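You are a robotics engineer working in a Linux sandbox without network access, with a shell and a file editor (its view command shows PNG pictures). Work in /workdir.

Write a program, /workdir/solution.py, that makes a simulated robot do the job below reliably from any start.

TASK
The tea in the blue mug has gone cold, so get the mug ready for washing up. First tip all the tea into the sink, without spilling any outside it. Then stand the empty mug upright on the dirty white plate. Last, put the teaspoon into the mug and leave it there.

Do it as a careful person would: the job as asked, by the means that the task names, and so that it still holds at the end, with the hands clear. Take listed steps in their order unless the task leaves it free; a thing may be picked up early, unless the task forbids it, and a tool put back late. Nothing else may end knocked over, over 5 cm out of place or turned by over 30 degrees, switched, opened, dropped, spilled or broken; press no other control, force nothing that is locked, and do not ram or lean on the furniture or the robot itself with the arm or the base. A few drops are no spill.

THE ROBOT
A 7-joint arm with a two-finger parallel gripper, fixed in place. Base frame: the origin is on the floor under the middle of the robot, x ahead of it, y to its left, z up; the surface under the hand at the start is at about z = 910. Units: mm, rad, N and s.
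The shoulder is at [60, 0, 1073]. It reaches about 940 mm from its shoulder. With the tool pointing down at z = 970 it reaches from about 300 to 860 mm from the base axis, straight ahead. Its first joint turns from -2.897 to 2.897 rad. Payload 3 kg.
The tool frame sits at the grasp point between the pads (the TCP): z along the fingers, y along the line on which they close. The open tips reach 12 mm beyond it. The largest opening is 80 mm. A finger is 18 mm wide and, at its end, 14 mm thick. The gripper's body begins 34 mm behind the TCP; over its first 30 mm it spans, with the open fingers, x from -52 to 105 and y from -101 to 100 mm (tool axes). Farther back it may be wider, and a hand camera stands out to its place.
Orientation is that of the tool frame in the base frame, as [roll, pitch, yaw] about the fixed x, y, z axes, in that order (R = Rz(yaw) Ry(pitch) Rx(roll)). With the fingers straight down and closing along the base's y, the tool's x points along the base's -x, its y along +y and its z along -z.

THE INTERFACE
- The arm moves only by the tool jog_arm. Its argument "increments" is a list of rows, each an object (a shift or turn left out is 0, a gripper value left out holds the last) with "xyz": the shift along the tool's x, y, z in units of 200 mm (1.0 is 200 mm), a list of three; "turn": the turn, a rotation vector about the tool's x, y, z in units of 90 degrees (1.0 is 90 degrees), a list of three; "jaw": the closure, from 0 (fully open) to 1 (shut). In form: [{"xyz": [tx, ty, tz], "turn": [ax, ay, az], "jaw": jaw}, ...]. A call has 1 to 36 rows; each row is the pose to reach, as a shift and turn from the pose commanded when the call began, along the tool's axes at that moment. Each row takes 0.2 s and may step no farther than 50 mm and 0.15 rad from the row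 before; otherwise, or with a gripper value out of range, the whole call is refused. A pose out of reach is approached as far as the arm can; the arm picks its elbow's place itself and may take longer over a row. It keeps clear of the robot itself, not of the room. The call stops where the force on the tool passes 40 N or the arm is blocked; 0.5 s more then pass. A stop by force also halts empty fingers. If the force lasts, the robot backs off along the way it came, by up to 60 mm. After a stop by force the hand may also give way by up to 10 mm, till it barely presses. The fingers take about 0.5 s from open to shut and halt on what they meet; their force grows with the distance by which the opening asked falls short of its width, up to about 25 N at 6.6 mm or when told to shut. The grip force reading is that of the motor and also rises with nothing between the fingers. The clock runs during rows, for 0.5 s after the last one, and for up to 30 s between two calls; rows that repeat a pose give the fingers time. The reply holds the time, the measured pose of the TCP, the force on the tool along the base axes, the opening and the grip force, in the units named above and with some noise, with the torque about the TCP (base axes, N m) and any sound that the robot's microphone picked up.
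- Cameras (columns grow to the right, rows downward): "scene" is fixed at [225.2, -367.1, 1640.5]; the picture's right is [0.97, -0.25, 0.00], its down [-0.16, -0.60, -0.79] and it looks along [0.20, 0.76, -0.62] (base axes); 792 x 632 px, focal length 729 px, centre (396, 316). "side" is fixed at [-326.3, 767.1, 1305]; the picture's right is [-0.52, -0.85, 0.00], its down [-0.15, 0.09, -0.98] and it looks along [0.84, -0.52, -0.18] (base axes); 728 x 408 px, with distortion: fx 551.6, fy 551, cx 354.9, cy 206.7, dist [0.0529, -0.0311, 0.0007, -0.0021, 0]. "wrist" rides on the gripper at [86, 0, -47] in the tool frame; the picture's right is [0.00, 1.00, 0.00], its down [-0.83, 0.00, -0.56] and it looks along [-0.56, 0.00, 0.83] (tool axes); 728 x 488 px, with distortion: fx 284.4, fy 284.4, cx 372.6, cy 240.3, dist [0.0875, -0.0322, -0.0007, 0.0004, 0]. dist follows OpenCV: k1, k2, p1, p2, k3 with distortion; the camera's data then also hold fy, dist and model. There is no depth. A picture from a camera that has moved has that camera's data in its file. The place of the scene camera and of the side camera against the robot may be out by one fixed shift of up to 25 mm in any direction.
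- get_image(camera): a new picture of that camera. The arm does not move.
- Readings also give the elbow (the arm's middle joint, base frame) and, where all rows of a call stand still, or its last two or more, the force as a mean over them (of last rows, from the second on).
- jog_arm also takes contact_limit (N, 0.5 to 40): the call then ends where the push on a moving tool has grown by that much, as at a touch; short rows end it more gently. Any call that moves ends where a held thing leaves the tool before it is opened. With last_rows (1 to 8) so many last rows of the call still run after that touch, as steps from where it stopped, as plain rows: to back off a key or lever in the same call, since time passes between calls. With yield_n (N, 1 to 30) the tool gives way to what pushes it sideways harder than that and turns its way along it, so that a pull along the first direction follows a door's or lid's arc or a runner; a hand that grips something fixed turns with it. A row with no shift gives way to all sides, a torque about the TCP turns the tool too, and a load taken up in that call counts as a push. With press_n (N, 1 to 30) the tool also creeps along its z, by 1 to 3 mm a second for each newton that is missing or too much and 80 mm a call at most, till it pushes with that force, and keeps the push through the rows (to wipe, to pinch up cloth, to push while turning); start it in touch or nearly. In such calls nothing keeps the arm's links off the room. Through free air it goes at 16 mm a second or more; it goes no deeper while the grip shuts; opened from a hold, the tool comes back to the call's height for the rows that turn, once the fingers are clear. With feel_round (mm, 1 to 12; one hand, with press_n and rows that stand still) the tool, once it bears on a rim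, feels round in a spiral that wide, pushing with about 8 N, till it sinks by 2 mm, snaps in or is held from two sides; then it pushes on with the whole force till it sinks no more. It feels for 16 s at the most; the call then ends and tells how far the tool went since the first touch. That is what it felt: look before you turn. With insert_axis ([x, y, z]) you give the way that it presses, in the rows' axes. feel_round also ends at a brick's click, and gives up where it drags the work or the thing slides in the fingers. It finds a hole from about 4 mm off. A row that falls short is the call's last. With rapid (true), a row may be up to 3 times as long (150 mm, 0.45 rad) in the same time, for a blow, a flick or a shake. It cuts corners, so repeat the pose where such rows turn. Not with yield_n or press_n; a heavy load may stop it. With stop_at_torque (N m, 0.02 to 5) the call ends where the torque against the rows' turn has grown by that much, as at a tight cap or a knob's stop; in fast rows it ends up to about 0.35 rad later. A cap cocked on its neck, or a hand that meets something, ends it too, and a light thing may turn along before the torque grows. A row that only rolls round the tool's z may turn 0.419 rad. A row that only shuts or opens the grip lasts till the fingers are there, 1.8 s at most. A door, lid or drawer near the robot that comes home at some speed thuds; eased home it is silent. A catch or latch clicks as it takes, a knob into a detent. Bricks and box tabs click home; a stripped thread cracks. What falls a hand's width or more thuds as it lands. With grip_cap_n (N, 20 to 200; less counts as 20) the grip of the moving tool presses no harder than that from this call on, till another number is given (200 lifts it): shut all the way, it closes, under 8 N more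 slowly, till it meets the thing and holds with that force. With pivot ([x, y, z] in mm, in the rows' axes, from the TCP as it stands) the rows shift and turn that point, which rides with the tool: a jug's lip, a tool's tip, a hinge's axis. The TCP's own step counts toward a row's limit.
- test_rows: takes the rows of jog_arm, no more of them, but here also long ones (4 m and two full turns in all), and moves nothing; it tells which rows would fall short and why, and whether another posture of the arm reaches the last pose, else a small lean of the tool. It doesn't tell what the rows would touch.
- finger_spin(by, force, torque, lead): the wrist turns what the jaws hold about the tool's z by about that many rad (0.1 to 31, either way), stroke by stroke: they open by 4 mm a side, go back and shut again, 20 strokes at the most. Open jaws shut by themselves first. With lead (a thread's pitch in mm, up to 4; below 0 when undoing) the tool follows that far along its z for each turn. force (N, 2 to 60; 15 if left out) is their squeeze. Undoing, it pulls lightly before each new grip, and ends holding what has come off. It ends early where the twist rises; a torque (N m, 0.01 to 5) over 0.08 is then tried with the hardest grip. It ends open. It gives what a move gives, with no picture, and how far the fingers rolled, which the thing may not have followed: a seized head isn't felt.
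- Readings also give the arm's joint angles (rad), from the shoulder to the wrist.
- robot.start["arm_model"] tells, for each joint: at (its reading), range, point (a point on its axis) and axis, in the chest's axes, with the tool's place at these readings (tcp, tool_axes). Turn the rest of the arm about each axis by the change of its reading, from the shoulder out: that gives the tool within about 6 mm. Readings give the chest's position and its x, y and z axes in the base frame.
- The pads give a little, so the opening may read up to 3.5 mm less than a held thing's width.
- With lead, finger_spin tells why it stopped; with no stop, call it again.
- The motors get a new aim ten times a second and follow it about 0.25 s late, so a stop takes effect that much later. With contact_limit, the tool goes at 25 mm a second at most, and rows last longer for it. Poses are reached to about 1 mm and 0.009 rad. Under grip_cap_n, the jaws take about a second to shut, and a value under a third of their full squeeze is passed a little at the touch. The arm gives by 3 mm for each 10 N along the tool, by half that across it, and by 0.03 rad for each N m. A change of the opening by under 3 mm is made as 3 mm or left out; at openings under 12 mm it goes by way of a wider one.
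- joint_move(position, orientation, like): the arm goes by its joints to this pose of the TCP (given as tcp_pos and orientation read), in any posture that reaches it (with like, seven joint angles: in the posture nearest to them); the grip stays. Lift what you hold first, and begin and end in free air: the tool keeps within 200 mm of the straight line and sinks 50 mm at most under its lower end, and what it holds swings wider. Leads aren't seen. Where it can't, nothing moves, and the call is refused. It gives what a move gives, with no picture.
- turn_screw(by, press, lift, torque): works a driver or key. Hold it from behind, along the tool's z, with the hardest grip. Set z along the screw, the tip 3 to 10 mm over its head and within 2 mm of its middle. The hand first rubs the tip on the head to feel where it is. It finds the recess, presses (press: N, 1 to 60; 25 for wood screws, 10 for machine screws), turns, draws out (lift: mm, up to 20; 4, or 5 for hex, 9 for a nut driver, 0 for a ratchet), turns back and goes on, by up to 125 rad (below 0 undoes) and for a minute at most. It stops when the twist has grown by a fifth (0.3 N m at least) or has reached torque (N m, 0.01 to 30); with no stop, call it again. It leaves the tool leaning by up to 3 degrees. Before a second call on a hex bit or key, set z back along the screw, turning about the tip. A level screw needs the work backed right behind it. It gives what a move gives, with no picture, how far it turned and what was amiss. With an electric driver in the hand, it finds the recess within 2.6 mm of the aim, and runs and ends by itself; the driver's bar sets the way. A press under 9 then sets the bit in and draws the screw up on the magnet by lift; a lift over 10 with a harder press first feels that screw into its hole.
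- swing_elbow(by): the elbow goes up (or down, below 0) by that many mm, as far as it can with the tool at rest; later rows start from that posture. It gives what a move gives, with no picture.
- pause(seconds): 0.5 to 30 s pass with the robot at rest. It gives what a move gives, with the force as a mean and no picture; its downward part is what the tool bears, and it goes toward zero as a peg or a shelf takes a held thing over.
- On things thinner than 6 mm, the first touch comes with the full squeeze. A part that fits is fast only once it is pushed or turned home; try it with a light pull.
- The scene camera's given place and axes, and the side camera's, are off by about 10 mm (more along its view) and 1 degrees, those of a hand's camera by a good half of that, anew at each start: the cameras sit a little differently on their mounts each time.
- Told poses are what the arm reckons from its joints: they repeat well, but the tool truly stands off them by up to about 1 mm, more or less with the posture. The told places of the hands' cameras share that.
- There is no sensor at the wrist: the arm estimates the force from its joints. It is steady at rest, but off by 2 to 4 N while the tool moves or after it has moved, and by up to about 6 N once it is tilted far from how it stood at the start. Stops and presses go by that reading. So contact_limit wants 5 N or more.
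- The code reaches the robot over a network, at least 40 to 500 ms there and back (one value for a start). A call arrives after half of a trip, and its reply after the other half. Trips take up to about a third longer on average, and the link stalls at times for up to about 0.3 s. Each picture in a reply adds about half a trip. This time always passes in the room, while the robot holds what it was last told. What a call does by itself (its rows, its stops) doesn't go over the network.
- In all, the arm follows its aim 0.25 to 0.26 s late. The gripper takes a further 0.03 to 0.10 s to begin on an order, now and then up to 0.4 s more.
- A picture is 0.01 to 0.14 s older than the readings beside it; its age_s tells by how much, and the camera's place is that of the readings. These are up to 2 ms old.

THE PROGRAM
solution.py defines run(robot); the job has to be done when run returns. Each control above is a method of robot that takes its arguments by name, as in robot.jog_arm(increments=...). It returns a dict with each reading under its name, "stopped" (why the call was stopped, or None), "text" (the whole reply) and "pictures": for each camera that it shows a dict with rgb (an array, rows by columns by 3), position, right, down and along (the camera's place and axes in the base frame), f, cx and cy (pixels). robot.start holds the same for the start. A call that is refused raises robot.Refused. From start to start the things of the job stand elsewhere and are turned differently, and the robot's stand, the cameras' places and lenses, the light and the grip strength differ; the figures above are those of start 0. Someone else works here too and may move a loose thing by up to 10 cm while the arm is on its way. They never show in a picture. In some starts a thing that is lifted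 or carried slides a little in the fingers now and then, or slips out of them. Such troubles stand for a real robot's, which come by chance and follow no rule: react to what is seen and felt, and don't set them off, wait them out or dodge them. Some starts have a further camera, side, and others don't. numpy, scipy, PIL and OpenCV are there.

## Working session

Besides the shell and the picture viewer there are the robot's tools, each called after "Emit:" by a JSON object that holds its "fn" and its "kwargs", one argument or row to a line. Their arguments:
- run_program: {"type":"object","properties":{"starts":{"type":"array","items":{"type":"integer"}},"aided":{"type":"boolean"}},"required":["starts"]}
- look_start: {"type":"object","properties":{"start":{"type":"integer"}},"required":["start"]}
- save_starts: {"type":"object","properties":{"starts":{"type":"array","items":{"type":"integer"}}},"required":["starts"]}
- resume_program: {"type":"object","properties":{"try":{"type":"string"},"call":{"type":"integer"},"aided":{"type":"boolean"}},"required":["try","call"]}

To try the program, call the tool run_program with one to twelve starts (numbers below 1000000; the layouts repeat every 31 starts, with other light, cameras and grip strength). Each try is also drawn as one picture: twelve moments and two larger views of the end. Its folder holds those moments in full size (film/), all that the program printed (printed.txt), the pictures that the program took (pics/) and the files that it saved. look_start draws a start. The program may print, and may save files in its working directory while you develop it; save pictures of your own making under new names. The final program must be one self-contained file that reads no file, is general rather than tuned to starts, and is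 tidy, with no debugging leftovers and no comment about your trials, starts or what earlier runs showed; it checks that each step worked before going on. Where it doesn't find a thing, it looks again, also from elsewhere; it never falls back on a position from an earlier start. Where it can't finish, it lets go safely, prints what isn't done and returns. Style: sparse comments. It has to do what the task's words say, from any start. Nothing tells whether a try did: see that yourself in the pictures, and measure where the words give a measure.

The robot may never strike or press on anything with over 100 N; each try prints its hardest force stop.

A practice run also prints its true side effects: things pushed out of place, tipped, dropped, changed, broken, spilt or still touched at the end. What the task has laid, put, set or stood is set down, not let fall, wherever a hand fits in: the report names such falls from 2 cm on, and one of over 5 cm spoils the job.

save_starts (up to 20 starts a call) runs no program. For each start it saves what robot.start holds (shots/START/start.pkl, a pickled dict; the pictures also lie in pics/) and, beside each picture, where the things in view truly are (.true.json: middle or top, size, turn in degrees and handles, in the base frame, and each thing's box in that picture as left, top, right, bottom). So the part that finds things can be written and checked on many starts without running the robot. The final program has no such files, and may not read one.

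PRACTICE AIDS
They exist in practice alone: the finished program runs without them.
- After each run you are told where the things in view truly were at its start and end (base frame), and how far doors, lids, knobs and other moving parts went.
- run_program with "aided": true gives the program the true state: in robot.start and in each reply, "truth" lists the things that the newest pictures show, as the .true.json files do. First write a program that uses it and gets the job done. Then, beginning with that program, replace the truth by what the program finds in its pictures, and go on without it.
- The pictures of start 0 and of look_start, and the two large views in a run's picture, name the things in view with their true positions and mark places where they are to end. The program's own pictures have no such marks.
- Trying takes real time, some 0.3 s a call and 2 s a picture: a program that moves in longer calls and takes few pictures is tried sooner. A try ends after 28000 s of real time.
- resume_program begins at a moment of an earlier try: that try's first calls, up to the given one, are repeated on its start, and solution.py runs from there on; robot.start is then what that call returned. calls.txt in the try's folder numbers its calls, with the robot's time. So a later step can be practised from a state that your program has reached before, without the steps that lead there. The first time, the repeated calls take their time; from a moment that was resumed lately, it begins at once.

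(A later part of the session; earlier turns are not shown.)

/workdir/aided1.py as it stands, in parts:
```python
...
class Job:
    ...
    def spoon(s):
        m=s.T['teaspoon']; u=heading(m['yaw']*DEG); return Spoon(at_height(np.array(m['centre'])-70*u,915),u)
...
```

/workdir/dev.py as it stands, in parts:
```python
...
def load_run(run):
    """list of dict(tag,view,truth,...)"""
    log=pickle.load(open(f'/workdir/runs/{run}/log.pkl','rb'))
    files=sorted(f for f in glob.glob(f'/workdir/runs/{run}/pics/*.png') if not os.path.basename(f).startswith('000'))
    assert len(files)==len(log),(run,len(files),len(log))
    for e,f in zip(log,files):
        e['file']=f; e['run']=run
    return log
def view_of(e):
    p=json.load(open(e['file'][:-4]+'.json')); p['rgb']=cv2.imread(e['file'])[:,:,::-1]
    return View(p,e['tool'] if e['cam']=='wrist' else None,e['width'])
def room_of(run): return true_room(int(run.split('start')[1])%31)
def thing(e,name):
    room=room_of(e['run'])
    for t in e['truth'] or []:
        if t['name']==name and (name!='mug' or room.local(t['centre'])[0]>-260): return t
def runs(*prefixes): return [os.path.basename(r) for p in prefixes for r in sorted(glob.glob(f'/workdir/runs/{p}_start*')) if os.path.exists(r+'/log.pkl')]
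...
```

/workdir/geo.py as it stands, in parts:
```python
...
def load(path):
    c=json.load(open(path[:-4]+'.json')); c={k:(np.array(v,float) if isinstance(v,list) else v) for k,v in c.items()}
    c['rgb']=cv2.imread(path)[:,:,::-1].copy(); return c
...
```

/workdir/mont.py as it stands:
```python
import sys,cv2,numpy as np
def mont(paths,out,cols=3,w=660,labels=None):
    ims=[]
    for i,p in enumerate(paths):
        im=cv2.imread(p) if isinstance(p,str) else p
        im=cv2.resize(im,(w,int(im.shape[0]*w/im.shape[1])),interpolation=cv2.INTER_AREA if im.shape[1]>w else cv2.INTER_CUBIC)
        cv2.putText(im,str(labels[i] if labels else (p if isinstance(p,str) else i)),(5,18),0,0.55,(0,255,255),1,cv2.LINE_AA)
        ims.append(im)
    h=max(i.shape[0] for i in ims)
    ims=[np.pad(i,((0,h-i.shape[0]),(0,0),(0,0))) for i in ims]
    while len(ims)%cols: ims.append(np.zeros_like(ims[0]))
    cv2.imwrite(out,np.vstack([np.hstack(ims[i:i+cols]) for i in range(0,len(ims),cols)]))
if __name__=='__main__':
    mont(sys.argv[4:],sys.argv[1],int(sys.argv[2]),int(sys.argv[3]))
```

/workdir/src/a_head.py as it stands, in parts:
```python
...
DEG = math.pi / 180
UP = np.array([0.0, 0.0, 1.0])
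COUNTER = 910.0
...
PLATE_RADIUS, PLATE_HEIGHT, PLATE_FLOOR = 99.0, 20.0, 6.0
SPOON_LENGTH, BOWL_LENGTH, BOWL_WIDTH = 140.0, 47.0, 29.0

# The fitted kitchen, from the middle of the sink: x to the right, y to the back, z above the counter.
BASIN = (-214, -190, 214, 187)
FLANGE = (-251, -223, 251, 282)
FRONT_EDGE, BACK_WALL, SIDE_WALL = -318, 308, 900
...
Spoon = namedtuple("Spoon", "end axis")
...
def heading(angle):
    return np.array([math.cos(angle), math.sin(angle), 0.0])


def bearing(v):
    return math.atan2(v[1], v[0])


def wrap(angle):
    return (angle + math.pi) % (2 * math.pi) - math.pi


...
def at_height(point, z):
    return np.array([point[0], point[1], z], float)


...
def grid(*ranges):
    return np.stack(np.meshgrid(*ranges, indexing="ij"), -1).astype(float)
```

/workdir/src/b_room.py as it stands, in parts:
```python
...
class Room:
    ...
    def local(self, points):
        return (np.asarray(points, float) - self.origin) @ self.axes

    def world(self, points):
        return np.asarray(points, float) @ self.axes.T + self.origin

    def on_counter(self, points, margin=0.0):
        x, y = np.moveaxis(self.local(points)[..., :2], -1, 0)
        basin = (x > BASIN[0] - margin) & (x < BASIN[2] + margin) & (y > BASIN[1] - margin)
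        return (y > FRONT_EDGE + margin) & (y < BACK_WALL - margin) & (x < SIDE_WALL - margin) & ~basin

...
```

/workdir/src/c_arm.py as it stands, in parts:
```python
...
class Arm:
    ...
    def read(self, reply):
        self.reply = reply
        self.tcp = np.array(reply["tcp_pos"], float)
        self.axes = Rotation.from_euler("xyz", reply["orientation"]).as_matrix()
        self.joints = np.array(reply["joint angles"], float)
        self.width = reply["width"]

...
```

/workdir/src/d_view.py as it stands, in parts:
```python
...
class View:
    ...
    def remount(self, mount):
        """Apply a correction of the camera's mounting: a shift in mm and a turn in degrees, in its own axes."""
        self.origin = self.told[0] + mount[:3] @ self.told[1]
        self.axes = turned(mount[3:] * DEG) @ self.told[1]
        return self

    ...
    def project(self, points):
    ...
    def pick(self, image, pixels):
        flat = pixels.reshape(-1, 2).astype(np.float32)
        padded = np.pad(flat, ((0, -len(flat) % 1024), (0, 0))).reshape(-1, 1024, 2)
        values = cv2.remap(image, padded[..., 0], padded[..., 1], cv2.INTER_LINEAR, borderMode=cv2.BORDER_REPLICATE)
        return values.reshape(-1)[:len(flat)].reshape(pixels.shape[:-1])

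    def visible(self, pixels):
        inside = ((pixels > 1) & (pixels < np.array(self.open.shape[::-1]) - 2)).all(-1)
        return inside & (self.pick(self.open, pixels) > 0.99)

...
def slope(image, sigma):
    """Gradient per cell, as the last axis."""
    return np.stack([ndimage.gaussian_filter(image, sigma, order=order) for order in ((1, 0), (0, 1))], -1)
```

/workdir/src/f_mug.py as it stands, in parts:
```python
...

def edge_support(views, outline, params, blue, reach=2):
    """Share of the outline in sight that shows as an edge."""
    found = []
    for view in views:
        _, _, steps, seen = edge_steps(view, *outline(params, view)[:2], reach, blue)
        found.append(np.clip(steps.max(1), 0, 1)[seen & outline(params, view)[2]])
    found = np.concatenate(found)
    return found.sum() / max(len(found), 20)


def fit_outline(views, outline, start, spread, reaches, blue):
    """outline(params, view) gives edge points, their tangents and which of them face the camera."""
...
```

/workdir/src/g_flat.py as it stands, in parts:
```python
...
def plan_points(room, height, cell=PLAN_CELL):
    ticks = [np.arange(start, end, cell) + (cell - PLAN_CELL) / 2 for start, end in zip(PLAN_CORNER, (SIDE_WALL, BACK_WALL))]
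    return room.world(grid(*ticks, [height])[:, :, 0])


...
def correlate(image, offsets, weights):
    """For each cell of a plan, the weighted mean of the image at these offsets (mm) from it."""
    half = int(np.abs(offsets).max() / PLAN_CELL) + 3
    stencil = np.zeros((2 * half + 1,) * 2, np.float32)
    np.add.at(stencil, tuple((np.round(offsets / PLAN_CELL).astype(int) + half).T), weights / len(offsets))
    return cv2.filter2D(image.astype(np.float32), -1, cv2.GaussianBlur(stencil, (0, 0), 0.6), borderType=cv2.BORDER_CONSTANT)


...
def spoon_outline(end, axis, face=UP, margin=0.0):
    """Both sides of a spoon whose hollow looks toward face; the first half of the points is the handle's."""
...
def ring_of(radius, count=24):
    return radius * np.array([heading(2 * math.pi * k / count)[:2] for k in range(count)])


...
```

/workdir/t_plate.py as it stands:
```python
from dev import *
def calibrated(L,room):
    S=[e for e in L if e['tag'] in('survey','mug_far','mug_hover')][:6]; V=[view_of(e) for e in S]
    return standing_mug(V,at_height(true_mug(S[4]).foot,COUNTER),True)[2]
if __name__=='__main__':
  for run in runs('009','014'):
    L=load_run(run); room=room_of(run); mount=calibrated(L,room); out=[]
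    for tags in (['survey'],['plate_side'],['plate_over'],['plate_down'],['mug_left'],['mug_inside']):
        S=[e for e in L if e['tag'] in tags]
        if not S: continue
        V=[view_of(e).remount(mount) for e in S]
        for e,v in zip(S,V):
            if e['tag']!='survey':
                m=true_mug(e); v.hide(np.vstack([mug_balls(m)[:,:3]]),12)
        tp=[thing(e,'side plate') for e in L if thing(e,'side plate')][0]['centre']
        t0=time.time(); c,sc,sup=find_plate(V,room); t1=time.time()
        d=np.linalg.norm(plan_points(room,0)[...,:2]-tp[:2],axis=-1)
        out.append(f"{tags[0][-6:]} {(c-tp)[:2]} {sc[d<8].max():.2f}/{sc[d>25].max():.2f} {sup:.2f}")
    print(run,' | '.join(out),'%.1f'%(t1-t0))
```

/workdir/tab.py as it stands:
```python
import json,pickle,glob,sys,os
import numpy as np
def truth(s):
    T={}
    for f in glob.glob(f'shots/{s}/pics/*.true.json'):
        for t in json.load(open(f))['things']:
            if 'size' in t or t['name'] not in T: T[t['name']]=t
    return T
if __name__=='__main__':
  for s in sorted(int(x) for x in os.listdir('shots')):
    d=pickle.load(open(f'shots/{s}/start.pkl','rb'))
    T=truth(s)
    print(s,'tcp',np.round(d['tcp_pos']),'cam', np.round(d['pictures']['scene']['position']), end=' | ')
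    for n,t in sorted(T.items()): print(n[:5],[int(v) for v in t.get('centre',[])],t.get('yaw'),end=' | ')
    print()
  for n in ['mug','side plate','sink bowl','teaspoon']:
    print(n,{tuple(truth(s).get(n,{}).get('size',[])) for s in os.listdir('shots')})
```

View /workdir/v/a.png

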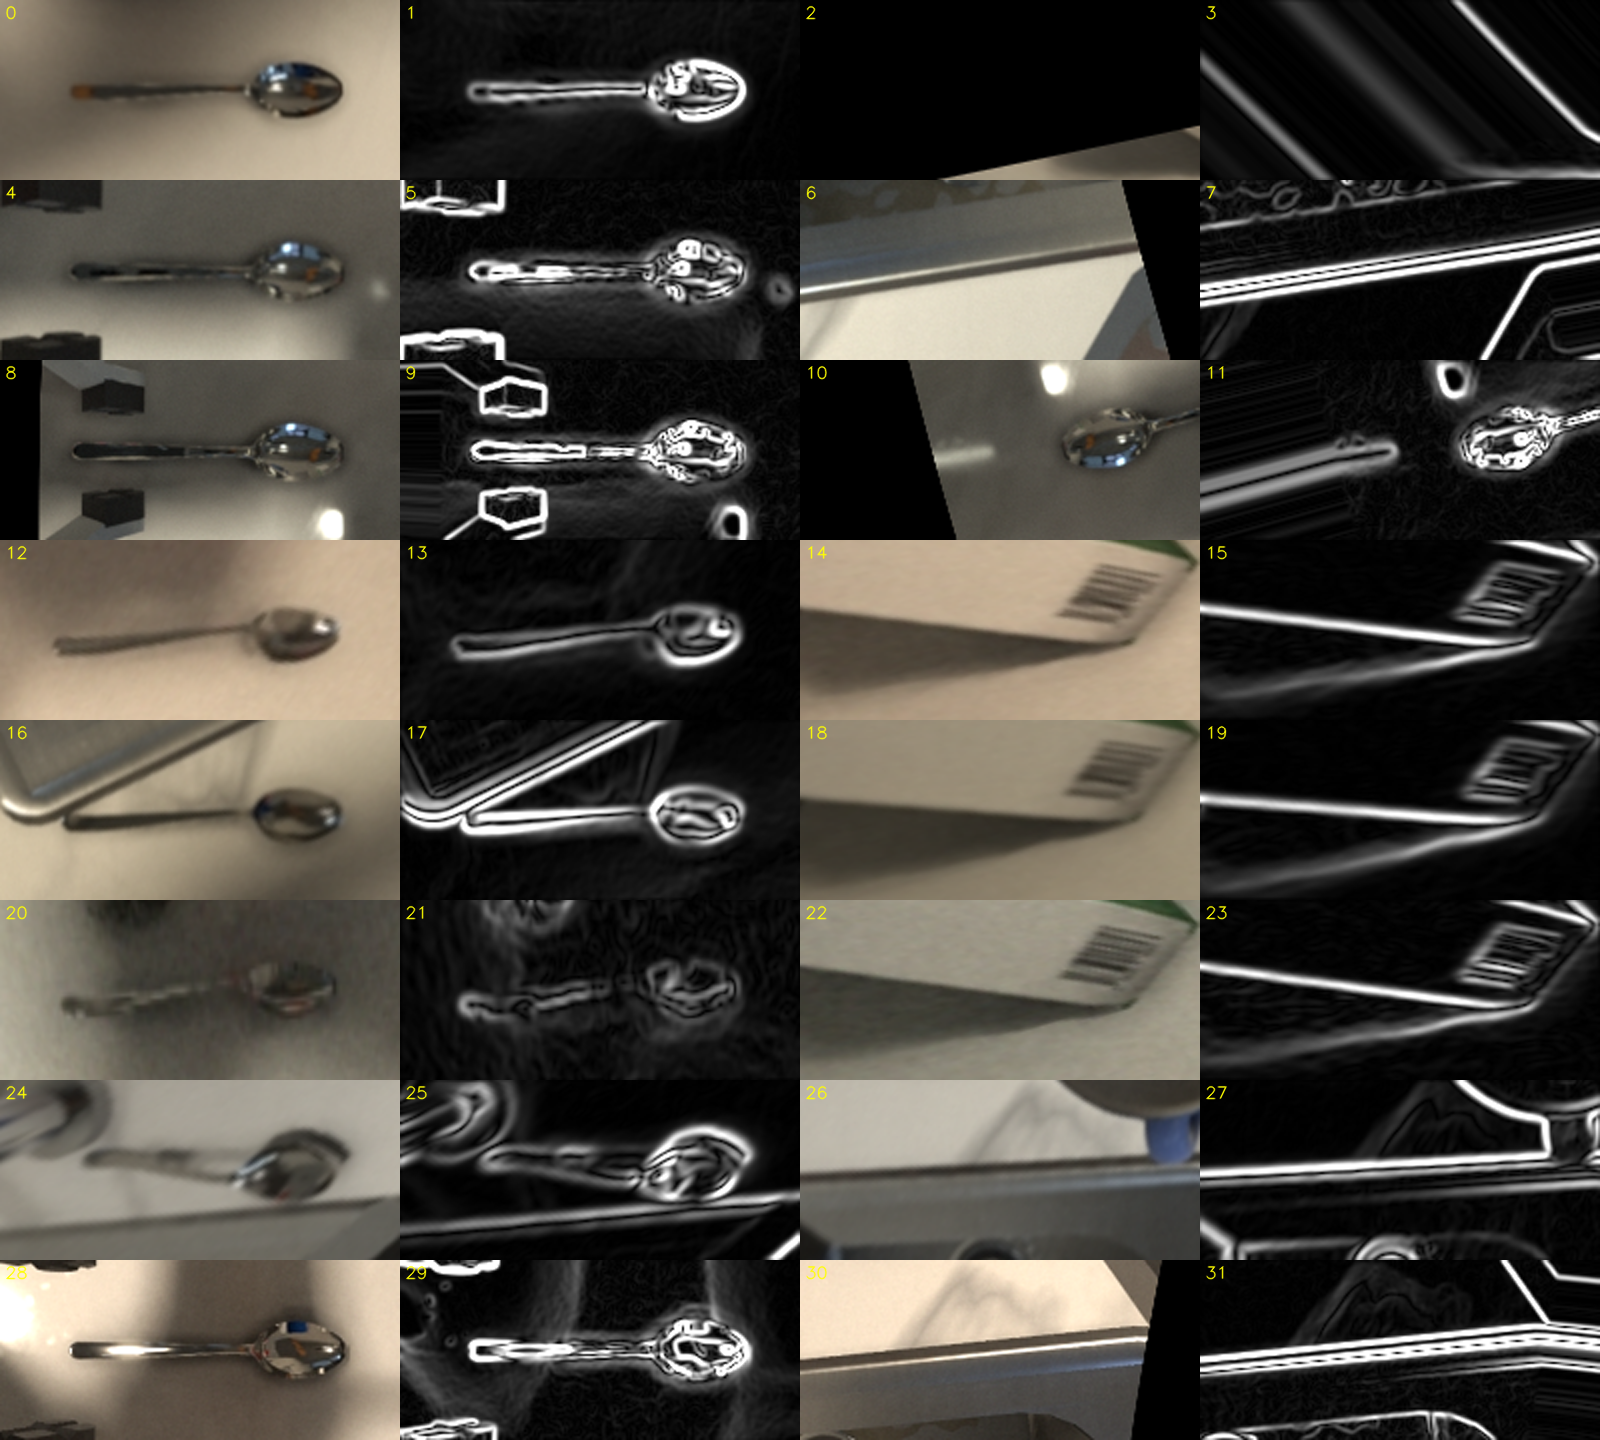

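```bash
cd /workdir && cat > t_sp2.py <<'E'
from dev import *
from t_plate import calibrated
def maps_of(views,room,height):
    points,total,count=plan_points(room,height,1.0),0,0
    halve=lambda image: image.reshape(image.shape[0]//2,2,-1,2).mean((1,3))
    for view in views:
        pixels=view.project(points); light=view.pick(view.light,pixels)
        g=slope(light,0.8)@[1,1j]; size=np.abs(g)+1e-9
        strength=np.clip(size/0.08-0.3,0,1)
        odd=np.abs(light-cv2.medianBlur((light*45).astype(np.uint8),61)/45-0.011)
        colour=np.clip(view.pick(np.maximum(view.blue,view.red),pixels)/0.1-1,0,1)
        weight=ndimage.binary_erosion(view.visible(pixels),iterations=3)*np.clip(350/np.linalg.norm(points-view.origin,axis=-1),0,1)**4
        total=total+np.array([halve(weight*m) for m in (strength*(g/size)**2,strength,np.clip(odd/0.2-0.25,0,1),colour)]); count=count+halve(weight)
    total/=np.maximum(count,0.05)
    return total[0],total[1].real,total[2].real,total[3].real
def feats(views,room):
    edges,strength,odd,colour=maps_of(views,room,8); places=plan_points(room,0)
    disc=np.vstack([ring_of(5,8),ring_of(11,16)]); m=(strength+odd)/2
    blobs=correlate(m*(1-colour),disc,np.ones(24))-0.7*correlate(m,ring_of(33),np.ones(24)); blobs*=room.on_counter(places,-15)
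    peaks=np.argwhere((blobs==ndimage.maximum_filter(blobs,9))&(blobs>0.03)); peaks=peaks[np.argsort(-blobs[tuple(peaks.T)])[:20]]
    cells=(peaks[:,None]+grid(np.arange(-5,6),np.arange(-5,6)).reshape(-1,2)).reshape(-1,2).astype(int)
    maps=[np.pad(m,80) for m in (ndimage.gaussian_filter(edges,.6),strength,odd,colour)]
    yaws,F=np.arange(0,360,3)*DEG,[]
    parts=[grid(np.linspace(a,a+26,6),[-1.5,1.5]) for a in (3,33,63)]+[grid(a,s*np.array(b)) for a,b in (([105,110,115],[3,7,11]),([121,126,131],[2,5,8])) for s in (-1,1)]
    parts+=[grid(np.linspace(0,85,8),[s*14]) for s in(-1,1)]+[np.array([[92,17*s],[102,22*s],[116,24*s],[128,22*s],[140,16*s]]) for s in(-1,1)]+[grid([-20,-14,-9],[-3,3]),grid([149,154,160],[-3,3])]
    parts=[p.reshape(-1,2) for p in parts]
    for yaw in yaws:
        axis=heading(yaw); end=-117*axis; side=np.cross(UP,axis)
        at=lambda k,points: maps[k][tuple(np.moveaxis(cells[:,None]+80+np.round(points[:,:2]/PLAN_CELL).astype(int),-1,0))]
        points,tangents,_=spoon_outline(end,axis)
        al=-(at(0,points)*(tangents[:,0]-1j*tangents[:,1])**2).real
        P=[end+p[:,:1]*axis+p[:,1:]*side for p in parts]
        F.append(np.stack([at(1,p).mean(1) for p in P]+[at(2,p).mean(1) for p in P]+[al[:,:40].mean(1),al[:,40:].mean(1),at(3,points).mean(1)],-1).astype(np.float32))
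    return np.array(F),yaws,places[tuple(np.clip(cells,0,np.array(blobs.shape)-1).T)]
if __name__=='__main__':
  D=[]
  for run in runs('008','009','014'):
    L=load_run(run); room=room_of(run); mount=calibrated(L,room)
    sv=[e for e in L if e['tag']=='survey']
    groups=[sv,sv[2:3],sv[3:]]+[[e] for e in L if e['tag'] in('spoon_far','spoon_hover','mug_inside','mug_far')][:6]
    for S in groups:
        V=[view_of(e).remount(mount) for e in S]
        i=[k for k,x in enumerate(L) if x is S[0]][0]; t=[thing(e,'teaspoon') for e in S+L[:i][::-1]+L[i:] if thing(e,'teaspoon')][0]
        tp=np.array(t['centre']); u=heading(t['yaw']*DEG)
        vis=np.mean([v.visible(v.project(tp+np.outer(np.linspace(-68,68,20),u))) for v in V],0).__gt__(0).mean()
        t0=time.time(); F,yaws,pl=feats(V,room); t1=time.time()
        if not len(pl): continue
        d=np.linalg.norm(pl[:,:2]-(tp+47*u)[:2],axis=-1)[None]; da=np.abs(wrap(yaws+room.yaw-bearing(u)))[:,None]/DEG
        pos=(d<9)&(da<7); neg=(d>25)|(da>30)
        m=(F[...,:13]+F[...,13:26])/2; pre=m[...,:7].mean(-1)+m[...,:7].min(-1)-m[...,7:].mean(-1)
        N=F[neg]; N=N[np.argsort(-pre[neg])[:3000]]
        D.append((run,S[0]['tag'],len(S),vis,F[pos],N))
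  print(t1-t0,len(D)); pickle.dump(D,open('v/spoonF.pkl','wb'))
E
python3 t_sp2.py
cat > t_sp3.py <<'E'
import pickle,numpy as np
from scipy.optimize import minimize
D=pickle.load(open('v/spoonF.pkl','rb'))
def score(F,w):
    m=w[0]*F[:,:13]+(1-w[0])*F[:,13:26]; o=w[1]*F[:,:13]+(1-w[1])*F[:,13:26]
    return 0.5*m[:,:7].mean(1)+w[2]*m[:,:7].min(1)-w[3]*o[:,7:9].mean(1)-w[4]*o[:,9:11].mean(1)-w[5]*o[:,11:].mean(1)+w[6]*F[:,26]+w[7]*F[:,27]-w[8]*F[:,28]
def ev(w):
    return np.array([(score(p,w).max() if len(p) and vis>0.9 else np.nan,score(n,w).max() if len(n) else 0) for _,_,_,vis,p,n in D])
def loss(w):
    r=ev(w); p=r[:,0][~np.isnan(r[:,0])]; n=r[:,1]; sd=np.sqrt(p.var()+n.var()); thr=(np.percentile(p,10)+np.percentile(n,90))/2
    return np.log1p(np.exp(-(p-thr)/sd*4)).mean()+np.log1p(np.exp((n-thr)/sd*4)).mean()
w=np.array([.5,.5,.5,.4,.4,.2,.2,.2,.5])
for k in range(2):
    r=ev(w); print(np.round(w,2),loss(w),'pos',np.round(np.nanpercentile(r[:,0],[0,5,25,50]),2),'neg',np.round(np.percentile(r[:,1],[50,75,95,100]),2))
    if k==0: w=minimize(loss,w,method='Nelder-Mead',options=dict(maxfev=900)).x
for d,x in zip(D,r):
    if d[3]>0.9 and not x[0]>x[1]+0.15: print(d[:4],len(d[4]),np.round(x,2))
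E
python3 t_sp3.py
```

```text
2.3398032188415527 94
[0.5 0.5 0.5 0.4 0.4 0.2 0.2 0.2 0.5] 1.3113400780383109 pos [0.31 0.4  0.65 0.74] neg [0.53 0.59 0.69 0.73]
[0.43 0.44 0.12 0.45 0.5  0.23 0.01 0.64 0.19] 0.6818945653218342 pos [0.3  0.34 0.47 0.62] neg [0.37 0.4  0.45 0.54]
('008_start1', 'mug_far', 1, np.float64(1.0)) 250 [0.36 0.3 ]
('008_start3', 'spoon_far', 1, np.float64(1.0)) 335 [0.48 0.4 ]
('008_start3', 'spoon_hover', 1, np.float64(1.0)) 170 [0.38 0.37]
('009_start2', 'survey', 4, np.float64(1.0)) 225 [0.46 0.44]
('009_start2', 'spoon_far', 1, np.float64(1.0)) 460 [0.46 0.42]
('009_start2', 'spoon_hover', 1, np.float64(1.0)) 100 [0.46 0.32]
('009_start4', 'survey', 1, np.float64(1.0)) 270 [0.31 0.34]
('009_start5', 'survey', 1, np.float64(1.0)) 185 [0.51 0.39]
('009_start6', 'spoon_far', 1, np.float64(1.0)) 175 [0.56 0.44]
('014_start10', 'survey', 4, np.float64(1.0)) 475 [0.57 0.47]
('014_start10', 'spoon_far', 1, np.float64(1.0)) 255 [0.46 0.41]
('014_start11', 'survey', 1, np.float64(1.0)) 225 [0.45 0.38]
('014_start12', 'survey', 4, np.float64(1.0)) 320 [0.35 0.24]
('014_start12', 'survey', 1, np.float64(1.0)) 320 [0.54 0.41]
('014_start12', 'mug_far', 1, np.float64(1.0)) 240 [0.35 0.35]
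('014_start14', 'survey', 4, np.float64(1.0)) 325 [0.46 0.32]
('014_start14', 'survey', 1, np.float64(1.0)) 250 [0.32 0.41]
('014_start14', 'spoon_hover', 1, np.float64(1.0)) 455 [0.47 0.34]
('014_start7', 'survey', 1, np.float64(1.0)) 280 [0.46 0.38]
('014_start7', 'mug_far', 1, np.float64(1.0)) 250 [0.34 0.32]
('014_start8', 'survey', 1, np.float64(1.0)) 220 [0.3 0.4]
('014_start9', 'spoon_hover', 1, np.float64(1.0)) 60 [0.43 0.33]
```

```bash
cd /workdir && cat >> t_sp3.py <<'E'
np.set_printoptions(linewidth=200)
for d,x in zip(D,r):
    if (d[0],d[1],d[2]) in [('008_start3','spoon_hover',1),('009_start2','survey',4),('009_start2','spoon_far',1),('014_start10','survey',4),('014_start12','survey',4)]:
        print(d[:3])
        for F in d[4:]:
            f=(F[score(F,w).argmax()]*100).astype(int); print('   ',f[:3],f[3:7],f[7:13],'|',f[13:16],f[16:20],f[20:26],'|',f[26:])
E
sed -i 's/^for k in range(2):/w=np.array([0.43,0.44,0.12,0.45,0.5,0.23,0.01,0.64,0.19])\nfor k in range(1,2):/' t_sp3.py; python3 t_sp3.py | tail -15
```

```text
('008_start3', 'spoon_hover', 1)
    [49 74 82] [70 88 44 45] [ 0  4 28 19  2  8] | [99 96 61] [65 64 43 95] [ 4 29 34 14 16 32] | [44 29  7]
    [64 58 15] [85 58 31 25] [ 0 11  0  2 38 27] | [33 72 44] [100  66  85 100] [ 5 37  0 20 20 49] | [14 30  0]
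('009_start2', 'survey', 4)
    [41 56 38] [36 55 34 35] [6 8 1 2 0 0] | [36 59 64] [81 61 84 65] [14  9  6  3  3  2] | [27 32  2]
    [42 61 32] [37 30 31 38] [ 0  0 16  2  0  0] | [87 82 87] [85 85 84 84] [ 9  0  7 16 26 82] | [13 28  0]
('009_start2', 'spoon_far', 1)
    [87 53 41] [62 76 52 68] [23  0 22  0  0  0] | [95 99 92] [52 66 93 69] [26  0  3  0  0  0] | [42 16  0]
    [92 84 77] [ 0 80 14 73] [ 0  0  0  0 53  0] | [91 94 49] [64 62 94 80] [ 2  0  0  0 50  0] | [63 13  0]
('014_start10', 'survey', 4)
    [55 69 67] [50 56 51 49] [5 2 7 0 0 0] | [62 77 83] [74 75 80 87] [ 5 10 12  8  0  6] | [46 34  0]
    [58 80 72] [58 30 65 55] [0 0 0 0 2 8] | [47 74 68] [57 84 82 83] [17  0  0 16  3 57] | [32 24  0]
('014_start12', 'survey', 4)
    [27 18 24] [59 66 29 38] [ 0 11  9  0 16  1] | [39 29 35] [91 67 89 77] [20 24 47  6 33 26] | [11 41  0]
    [15 49 47] [35 24 56 42] [13  9 35  0  0  7] | [73 66 86] [84 85 74 54] [14 32 17  2 10 82] | [19 14  0]
```

```bash
cd /workdir && cat > t_sp4.py <<'E'
from t_sp2 import *
def score(F,w=[0.43,0.44,0.12,0.45,0.5,0.23,0.01,0.64,0.19]):
    m=w[0]*F[...,:13]+(1-w[0])*F[...,13:26]; o=w[1]*F[...,:13]+(1-w[1])*F[...,13:26]
    return 0.5*m[...,:7].mean(-1)+w[2]*m[...,:7].min(-1)-w[3]*o[...,7:9].mean(-1)-w[4]*o[...,9:11].mean(-1)-w[5]*o[...,11:].mean(-1)+w[6]*F[...,26]+w[7]*F[...,27]-w[8]*F[...,28]
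ims=[]
for run,tag,sl in [('008_start3','spoon_hover',slice(1)),('009_start2','survey',slice(4)),('009_start2','spoon_far',slice(1)),('014_start10','survey',slice(4)),('009_start6','spoon_far',slice(1)),('014_start10','spoon_far',slice(1))]:
    L=load_run(run); room=room_of(run); mount=calibrated(L,room)
    S=[e for e in L if e['tag']==tag][sl]; V=[view_of(e).remount(mount) for e in S]
    F,yaws,pl=feats(V,room); sc=score(F); M=maps_of(V,room,8)
    t=[thing(e,'teaspoon') for e in S+L if thing(e,'teaspoon')][0]; tp=np.array(t['centre']); u=heading(t['yaw']*DEG)
    d=np.linalg.norm(pl[:,:2]-(tp+47*u)[:2],axis=-1)[None]; da=np.abs(wrap(yaws+room.yaw-bearing(u)))[:,None]/DEG
    k,i=np.unravel_index(np.where((d>25)|(da>30),sc,-1).argmax(),sc.shape); un=heading(yaws[k]+room.yaw)
    im=np.ascontiguousarray((np.stack([M[3],M[2],M[1]],-1)*255).astype(np.uint8).transpose(1,0,2)[::-1]); im=cv2.resize(im,None,fx=2,fy=2)
    for p in room.local(spoon_outline(pl[i]-117*un,un,margin=6)[0]): cv2.circle(im,(int(p[0]-180),im.shape[0]-int(p[1]+360)),1,(255,255,255),-1)
    ims.append(im)
mont(ims,'v/a.png',3,560)
E
python3 t_sp4.py
```

```text
(no output)
```

View /workdir/v/a.png

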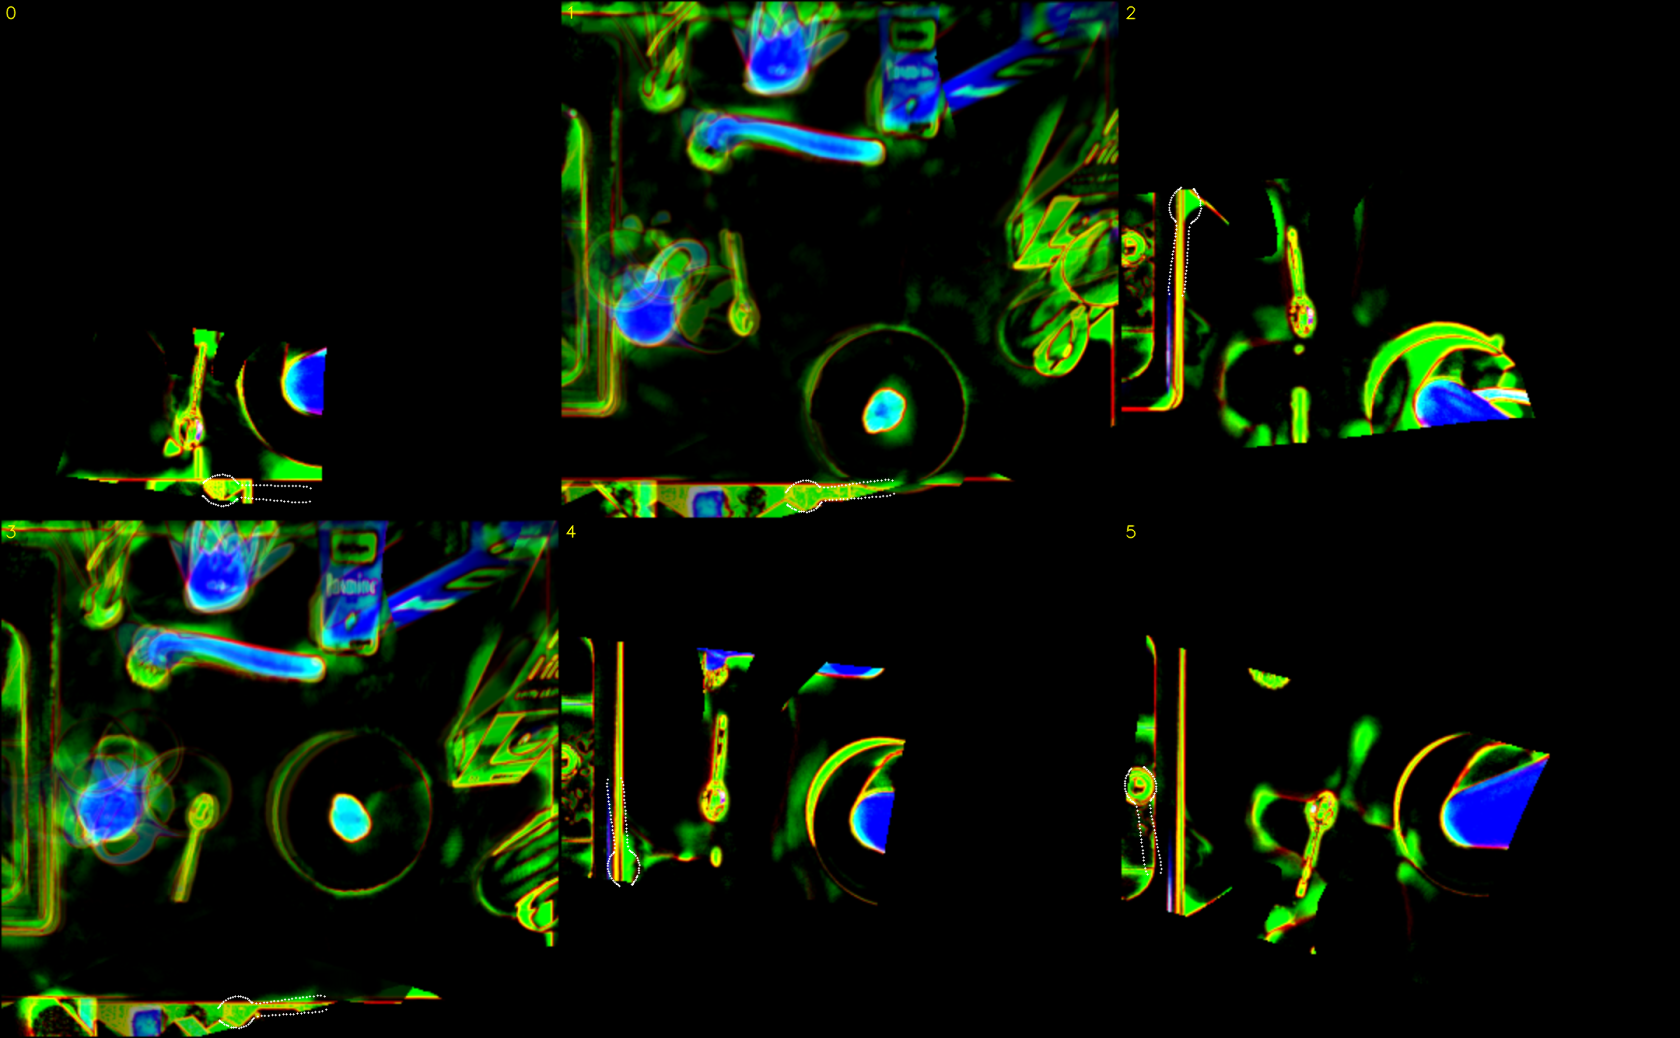

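```bash
cd /workdir && python3 - <<'E'
s=open('t_sp2.py').read()
s=s.replace("""    return total[0],total[1].real,total[2].real,total[3].real""","""    P=plan_points(room,0); x,y=np.moveaxis(room.local(P)[...,:2],-1,0)
    known=(count>0.01)&room.on_counter(P,6)&(np.abs(np.maximum(x-FLANGE[2],FLANGE[1]-y)+2)>8)
    return total[0]*known,np.where(known,total[1].real,0.3),np.where(known,total[2].real,0.3),total[3].real*known""")
s=s.replace("total/=np.maximum(count,0.05)","total/=np.maximum(count,0.01)").replace("room.on_counter(places,-15)","room.on_counter(places,5)")
s=s.replace("maps=[np.pad(m,80) for m in","maps=[np.pad(m,80,mode='edge') for m in")
open('t_sp2.py','w').write(s)
s=open('t_sp3.py').read()
s=s.replace("for k in range(1,2):","for k in range(2):")
s=s[:s.index("np.set_printoptions")]
open('t_sp3.py','w').write(s)
E
python3 t_sp2.py; python3 t_sp3.py
```

```text
2.0725362300872803 94
[0.43 0.44 0.12 0.45 0.5  0.23 0.01 0.64 0.19] 0.4743063267785684 pos [0.3  0.33 0.47 0.61] neg [0.3  0.33 0.4  0.45]
[0.64 0.49 0.11 0.81 0.13 0.24 0.01 0.48 0.2 ] 0.32653005995214657 pos [0.21 0.28 0.42 0.52] neg [0.22 0.26 0.29 0.35]
('008_start1', 'mug_far', 1, np.float64(1.0)) 310 [0.32 0.19]
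('009_start2', 'spoon_far', 1, np.float64(1.0)) 460 [0.4  0.25]
('009_start2', 'spoon_hover', 1, np.float64(1.0)) 100 [0.34 0.22]
('009_start4', 'survey', 1, np.float64(1.0)) 270 [0.28 0.22]
('014_start11', 'survey', 1, np.float64(1.0)) 225 [0.37 0.28]
('014_start12', 'survey', 4, np.float64(1.0)) 320 [0.27 0.19]
('014_start12', 'survey', 1, np.float64(1.0)) 425 [0.46 0.35]
('014_start12', 'mug_far', 1, np.float64(1.0)) 240 [0.22 0.26]
('014_start14', 'survey', 1, np.float64(1.0)) 250 [0.21 0.24]
('014_start7', 'survey', 1, np.float64(1.0)) 280 [0.39 0.25]
('014_start7', 'mug_far', 1, np.float64(1.0)) 250 [0.34 0.29]
('014_start8', 'survey', 1, np.float64(1.0)) 220 [0.25 0.27]
```

```bash
cd /workdir && cat > src/g_flat.py <<'E'


# ---------------------------------------------------------------- finding plate and spoon

class Floorplan:
    """Pictures laid onto a level over the counter, in cells of 2 mm along the kitchen's axes."""

    def __init__(self, views, room, height, contrast, near=None, reach=230):
        low, high = np.array([BASIN[2] - 30, FRONT_EDGE - 30]), np.array([SIDE_WALL, BACK_WALL])
        if near is not None:
            middle = np.clip(room.local(near)[:2], low, high)
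            low, high = np.maximum(low, middle - reach), np.minimum(high, middle + reach)
        points = room.world(grid(*[a + np.arange(2 * int((b - a) / 2)) for a, b in zip(low, high)], [height])[:, :, 0])
        halve = lambda image: (image[::2, ::2] + image[1::2, ::2] + image[::2, 1::2] + image[1::2, 1::2]) / 4
        total, count = 0, 0
        for view in views:
            pixels = view.project(points)
            light = view.pick(view.light, pixels)
            gradient = slope(light, 0.8) @ [1, 1j]
            size = np.abs(gradient) + 1e-9
            sharp = np.clip(size / contrast - 0.3, 0, 1)
            odd = np.abs(light - (cv2.medianBlur((light * 45).astype(np.uint8), 61) + 0.5) / 45)
            maps = (sharp * (gradient / size) ** 2, 0.6 * sharp + 0.4 * np.clip(odd / 0.2 - 0.25, 0, 1),
                    view.pick(view.blue, pixels) > 0.15, view.pick(view.red, pixels) > 0.12)
            weight = ndimage.binary_erosion(view.visible(pixels), iterations=3) \
                * np.minimum(350 / np.linalg.norm(points - view.origin, axis=-1), 1) ** 4
            total, count = total + np.array([halve(weight * m) for m in maps]), count + halve(weight)
        total /= np.maximum(count, 0.01)
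        self.places, self.seen = halve(points) - UP * height, count > 0.01
        # edges: strength times exp(2i * direction); busy: sharp, or unlike what lies round it.
        self.edges, (self.busy, self.blue, self.red) = total[0], total[1:].real

    @staticmethod
    def correlate(image, offsets, weights=1.0):
        """For each cell, the weighted mean of the image at these offsets (mm) from it."""
        cells = np.round(offsets[:, :2] / 2).astype(int)
        half = np.abs(cells).max(0) + 2
        stencil = np.zeros(2 * half + 1, np.float32)
        np.add.at(stencil, tuple((cells + half).T), weights / len(offsets))
        return cv2.filter2D(image.astype(np.float32), -1, cv2.GaussianBlur(stencil, (0, 0), 0.6), borderType=cv2.BORDER_CONSTANT)

    def match(self, points, tangents):
        across = -(tangents[:, 0] + 1j * tangents[:, 1]) ** 2
        return self.correlate(self.edges.real, points, across.real) + self.correlate(self.edges.imag, points, across.imag)

    @staticmethod
    def peaks(scores, count, apart):
        cells = np.argwhere((scores == ndimage.maximum_filter(scores, apart)) & (scores > 0.05))
        return [tuple(cell) for cell in cells[np.argsort(-scores[tuple(cells.T)])[:count]]]


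def plate_outline(centre):
    angles = np.arange(0, 360, 3) * DEG
    out = np.c_[np.cos(angles), np.sin(angles), 0 * angles]
    return centre + PLATE_RADIUS * out + UP * (PLATE_HEIGHT - 1), np.cross(UP, out), np.ones(len(out), bool)


def fit_plate(views, centre):
    outline = lambda params, view: plate_outline(at_height(params, COUNTER))
    params = fit_outline(views, outline, centre[:2], [10, 10], (6, 4, 3), False)
    return at_height(params, COUNTER), edge_support(views, outline, params, False, least=45)


def find_plate(views, room, near=None):
    """The plate's middle and how well its rim shows. It is a plain ring; a red smear counts for it."""
    plan = Floorplan(views, room, PLATE_HEIGHT - 1, 0.015, near)
    rim, tangents, _ = plate_outline(np.zeros(3))
    scores = plan.match(rim, tangents) - 0.25 * plan.correlate(np.abs(plan.edges), 0.7 * rim)
    scores = scores * (1 + 0.3 * ndimage.maximum_filter(plan.red, 25)) * room.on_counter(plan.places, 50)
    fits = [(*fit_plate(views, plan.places[cell]), scores[cell]) for cell in plan.peaks(scores, 3, 15)]
    return max(fits, key=lambda fit: fit[1] + fit[2], default=(None, 0))[:2]


def spoon_outline(end, axis, face=UP, margin=0.0):
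    """Both sides of a spoon whose hollow looks toward face; the first half of the points is the handle's."""
    along = np.r_[np.linspace(2, 90, 20), 117.5 - 22.5 * np.cos(np.linspace(0.15, 3.0, 20))]
    side = np.cross(face, axis)

    def edge(at):
        half, level = (np.interp(at, SPOON_SHAPE[:, 0], SPOON_SHAPE[:, k]) for k in (1, 2))
        middle = end + np.outer(at, axis) + np.outer(level, face)
        return np.stack([middle + np.outer(sign * (half + margin), side) for sign in (-1, 1)], 1).reshape(-1, 3)

    tangents = edge(along + 1) - edge(along - 1)
    return edge(along), tangents / np.linalg.norm(tangents, axis=1, keepdims=True), np.ones(80, bool)


def find_spoons(views, room, near=None):
    """Places where a spoon may lie, the likeliest first, each with its score."""
    plan = Floorplan(views, room, 8, 0.08, near)
    x, y = np.moveaxis(room.local(plan.places)[..., :2], -1, 0)
    telling = plan.seen & room.on_counter(plan.places, 6) & (np.abs(np.maximum(x - FLANGE[2], FLANGE[1] - y) + 2) > 8)
    telling &= ~ndimage.binary_dilation(ndimage.binary_opening(np.maximum(plan.blue, plan.red) > 0.5, iterations=3), iterations=2)
    busy, plan.edges = (plan.busy - 0.3) * telling, plan.edges * telling
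    yaws, scores = np.arange(0, 360, 3) * DEG, []
    for yaw in yaws:
        axis = heading(yaw)
        outline = lambda margin: spoon_outline(-70 * axis, axis, margin=margin)
        parts = [(outline(-1.5)[0][:40], 0.25), (np.vstack([outline(m)[0][48:72] for m in (-3, -8)]), 0.35),
                 (outline(10)[0][:38], -0.7), (outline(10)[0][42:], -0.2), (np.outer([-90, -84, -79, 79, 84, 90], axis), -0.25)]
        offsets = np.vstack([points for points, _ in parts])
        weights = np.concatenate([np.full(len(points), weight * len(offsets) / len(points)) for points, weight in parts])
        scores.append(plan.correlate(busy, offsets, weights) + 0.5 * plan.match(*(part[40:] for part in outline(0)[:2])) - 0.17)
    scores = np.array(scores) * room.on_counter(plan.places)
    found = []
    for cell in plan.peaks(scores.max(0), 4, 31):
        axis = heading(room.yaw + yaws[scores[:, cell[0], cell[1]].argmax()])
        found.append((Spoon(plan.places[cell] - 70 * axis, axis), scores[:, cell[0], cell[1]].max()))
    return found


def fit_spoon(views, spoon):
    def lying(params):
        return Spoon(at_height(params, spoon.end[2]) - 70 * heading(params[2] * DEG), heading(params[2] * DEG))

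    outline = lambda params, view: spoon_outline(*lying(params))
    start = [*(spoon.end + 70 * spoon.axis)[:2], bearing(spoon.axis) / DEG]
    params = fit_outline(views, outline, start, [3, 3, 2], (5, 3), False)
    return lying(params), edge_support(views, outline, params, False)
E
python3 - <<'E'
s=open('/workdir/src/f_mug.py').read()
s=s.replace("def edge_support(views, outline, params, blue, reach=2):","def edge_support(views, outline, params, blue, reach=2, least=20):").replace("max(len(found), 20)","max(len(found), least)")
open('/workdir/src/f_mug.py','w').write(s)
s=open('/workdir/src/a_head.py').read()
s=s.replace("SPOON_LENGTH, BOWL_LENGTH, BOWL_WIDTH = 140.0, 47.0, 29.0\n","""SPOON_LENGTH = 140.0
# From the handle's end: distance, half width and height as it lies.
SPOON_SHAPE = np.array([[0, 1, 3], [4, 4.2, 3], [20, 4.4, 2], [40, 3.9, 5.5], [60, 3.1, 9], [80, 2.3, 12.5], [93, 2.4, 12],
                        [96, 4.5, 10], [100, 9, 10], [107, 13, 9], [116, 14.3, 9], [125, 12.8, 8], [133, 8.5, 8], [140, 2, 8]])
""")
open('/workdir/src/a_head.py','w').write(s)
E
cat > t_spoon.py <<'E'
from dev import *
from t_plate import calibrated
for run in runs('008','009','014'):
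    L=load_run(run); room=room_of(run); mount=calibrated(L,room); out=[]
    groups=[[e for e in L if e['tag']=='survey']]+[[e] for e in L if e['tag'] in('spoon_far','spoon_hover')][:4]
    for S in groups:
        V=[view_of(e).remount(mount) for e in S]
        t=[thing(e,'teaspoon') for e in S if thing(e,'teaspoon')]
        if not t: out.append('unseen'); continue
        t=t[0]; tp=np.array(t['centre']); u=heading(t['yaw']*DEG)
        t0=time.time(); F=find_spoons(V,room,None if len(S)>1 else S[0]['tool'][0]); t1=time.time()
        def er(sp): err=sp.end+42*sp.axis-(tp-28*u); return f"[{err@u:.0f} {err@np.cross(UP,u):.0f} {wrap(bearing(sp.axis)-bearing(u))/DEG:.0f}]"
        if not F: out.append('none'); continue
        out.append(f"{S[0]['tag'][-3:]} {er(F[0][0])}{er(fit_spoon(V,F[0][0])[0])} {F[0][1]:.2f}/{F[1][1] if len(F)>1 else 0:.2f}")
    print(run,' | '.join(out),'%.1f'%(t1-t0))
E
python3 t_spoon.py
python3 - <<'E'
s=open('/workdir/t_plate.py').read()
s=s.replace("c,sc,sup=find_plate(V,room)","c,sup=find_plate(V,room,None if len(S)>1 else np.array(tp)+[40,40,0])")
s=s.replace("        d=np.linalg.norm(plan_points(room,0)[...,:2]-tp[:2],axis=-1)\n","        wrong=max(fit_plate(V,np.array(tp)+d*heading(a))[1] for a in range(6) for d in (25,60))\n").replace("{sc[d<8].max():.2f}/{sc[d>25].max():.2f} {sup:.2f}","{sup:.2f}/{wrong:.2f}")
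open('/workdir/t_plate.py','w').write(s)
E
python3 t_plate.py
```

```text
008_start1 vey [3 2 -1][3 1 0] 0.42/0.28 3.1
008_start3 vey [0 1 -1][1 0 -0] 0.56/0.29 | far [0 1 -4][0 0 -3] 0.43/0.24 | ver [2 1 -4][3 0 -3] 0.31/0.25 1.0
009_start2 vey [3 1 -1][2 0 -0] 0.38/0.32 | far [7 -1 2][6 -2 2] 0.42/0.32 | ver [6 -1 2][6 -1 1] 0.35/0.26 1.3
009_start4 vey [-2 -6 2][-2 -4 1] 0.39/0.29 2.9
009_start5 vey [1 -4 3][-1 -2 1] 0.54/0.39 | far [-3 -0 3][-1 -1 3] 0.53/0.43 | ver [-3 -1 3][-2 -1 4] 0.45/0.43 | far [2 0 0][1 0 -0] 0.47/0.41 | ver [145 -6 171][145 -7 171] 0.43/0.43 1.1
009_start6 vey [0 1 0][0 -0 0] 0.50/0.38 | far [3 1 0][1 0 0] 0.49/0.36 | ver [3 -5 3][2 -6 3] 0.44/0.34 1.0
014_start10 vey [0 1 0][0 1 -0] 0.47/0.30 | far [6 1 0][5 0 0] 0.43/0.33 | ver [2 1 0][2 1 0] 0.51/0.27 1.0
014_start11 vey [1 -5 2][2 -3 1] 0.53/0.41 | far [1 0 2][1 -0 2] 0.57/0.44 | ver [-10 1 0][-9 1 0] 0.31/0.21 | far [5 -0 0][5 -0 0] 0.60/0.42 | ver [6 -1 0][4 -1 0] 0.50/0.32 1.2
014_start12 vey [1 -2 2][1 -0 1] 0.33/0.32 2.7
014_start14 vey [0 -4 2][1 -3 1] 0.43/0.30 | far [5 1 2][4 1 1] 0.49/0.30 | ver [4 4 -1][3 3 -1] 0.44/0.20 0.7
014_start15 vey [3 -0 0][2 -1 -0] 0.53/0.35 | far [6 -2 0][3 -1 -0] 0.50/0.33 | ver [2 -0 0][2 -1 -0] 0.52/0.32 1.0
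014_start7 vey [2 2 -1][2 2 -1] 0.53/0.41 | far [-3 0 -1][-1 -1 -1] 0.70/0.36 | ver [-0 2 -1][1 0 0] 0.50/0.31 1.3
014_start8 vey [-1 -4 3][-1 -2 2] 0.46/0.33 2.8
014_start9 vey [2 1 -1][1 1 -1] 0.54/0.40 | far [3 0 2][1 1 0] 0.64/0.37 | ver [3 7 -4][2 6 -4] 0.39/0.25 | far [4 2 -1][1 2 -1] 0.56/0.35 | ver [3 2 -1][2 2 -1] 0.43/0.21 1.3
009_start2 survey [-1.3 -0.6] 0.82/0.67 | e_side [-0.6  0.5] 0.74/0.31 | e_over [0.5 0.8] 0.85/0.33 | e_down [0.4 0.2] 0.84/0.32 | g_left [0.2 0.7] 0.82/0.39 | inside [-1.1  0.2] 0.86/0.49 0.1
009_start4 survey [-0.7  0.5] 0.90/0.91 0.6
009_start5 survey [-0.  -0.4] 0.91/0.91 | e_side [-1.2 -1.1] 0.86/0.61 | e_over [ 0.4 -0.7] 0.96/0.41 | e_down [ 0.5 -0.4] 0.99/0.52 | g_left [-0.1 -0.7] 0.94/0.45 | inside [-0.6 -0.3] 0.88/0.42 0.1
009_start6 survey [ 0.4 -0.1] 0.88/0.89 | e_side [ 1.2 -1.3] 0.83/0.37 | e_over [1.7 0.8] 0.76/0.31 | e_down [ 0.9 -0. ] 0.82/0.33 | g_left [ 1.2 -0.5] 0.83/0.34 | inside [ 0.4 -0.5] 0.87/0.46 0.1
014_start10 survey [-0.8  0.6] 0.87/0.87 | e_side [ 1.5 -1.1] 0.91/0.47 | e_over [ 1.3 -0. ] 0.93/0.52 | e_down [ 1.  -0.2] 0.93/0.47 | g_left [ 1.2 -0.3] 0.94/0.44 | inside [ 1.2 -0.3] 0.95/0.53 0.1
014_start11 survey [ 0.2 -1.3] 0.87/0.88 | e_side [ 0.2 -1.4] 0.84/0.63 | e_over [-0.2 -1.8] 0.94/0.50 | e_down [-0.5 -1.6] 0.90/0.60 | g_left [ 0.2 -2.2] 0.93/0.58 | inside [ 0.4 -0.7] 0.96/0.60 0.1
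014_start12 survey [-0.5 -0.1] 0.78/0.78 | e_side [-1.6  1. ] 0.75/0.30 | e_over [-1.6  0.5] 0.85/0.30 | e_down [180.3 197.1] 0.81/0.30 | g_left [-1.2  0.9] 0.92/0.42 | inside [-0.3 -0.3] 0.95/0.56 0.1
014_start14 survey [ 0.9 -1.4] 0.89/0.89 | e_side [ 1.1 -0.3] 0.60/0.26 | e_over [-0.9 -1.2] 0.75/0.35 | e_down [46.1 69.4] 0.38/0.31 | g_left [-0.2 -1.8] 0.85/0.42 | inside [-0.4 -2.1] 0.95/0.56 0.1
014_start15 survey [1.3 1.6] 0.90/0.90 | e_side [1.7 0.2] 0.94/0.89 | e_over [1.9 0.4] 0.96/0.48 | e_down [1.7 0.4] 0.94/0.52 | g_left [1.8 0.3] 0.97/0.38 | inside [1.8 1.2] 0.93/0.61 0.1
014_start7 survey [-2.2  0.8] 0.90/0.90 | e_side [-0.2  0.3] 0.74/0.28 | e_over [-1.6  0.8] 0.82/0.33 | e_down [-1.4  0.5] 0.78/0.33 | g_left [-2.6  1.7] 0.83/0.36 | inside [-2.2  0.9] 0.91/0.49 0.1
014_start8 survey [-1.4  1. ] 0.90/0.90 | e_side [-1.8 -0.1] 0.88/0.48 | e_over [-0.6 -1.4] 0.86/0.68 | e_down [-1.7 -1.4] 0.90/0.46 | g_left [-0.5 -1.2] 0.89/0.48 | inside [-0.6 -0.1] 0.90/0.62 0.1
014_start9 survey [-0.4  1.3] 0.94/0.94 | e_side [1.8 2.5] 0.79/0.48 | e_over [0.7 2.1] 0.92/0.41 | e_down [0.8 2.2] 0.89/0.39 | g_left [0.7 2.2] 0.93/0.50 | inside [1.2 1. ] 0.98/0.63 0.1
```

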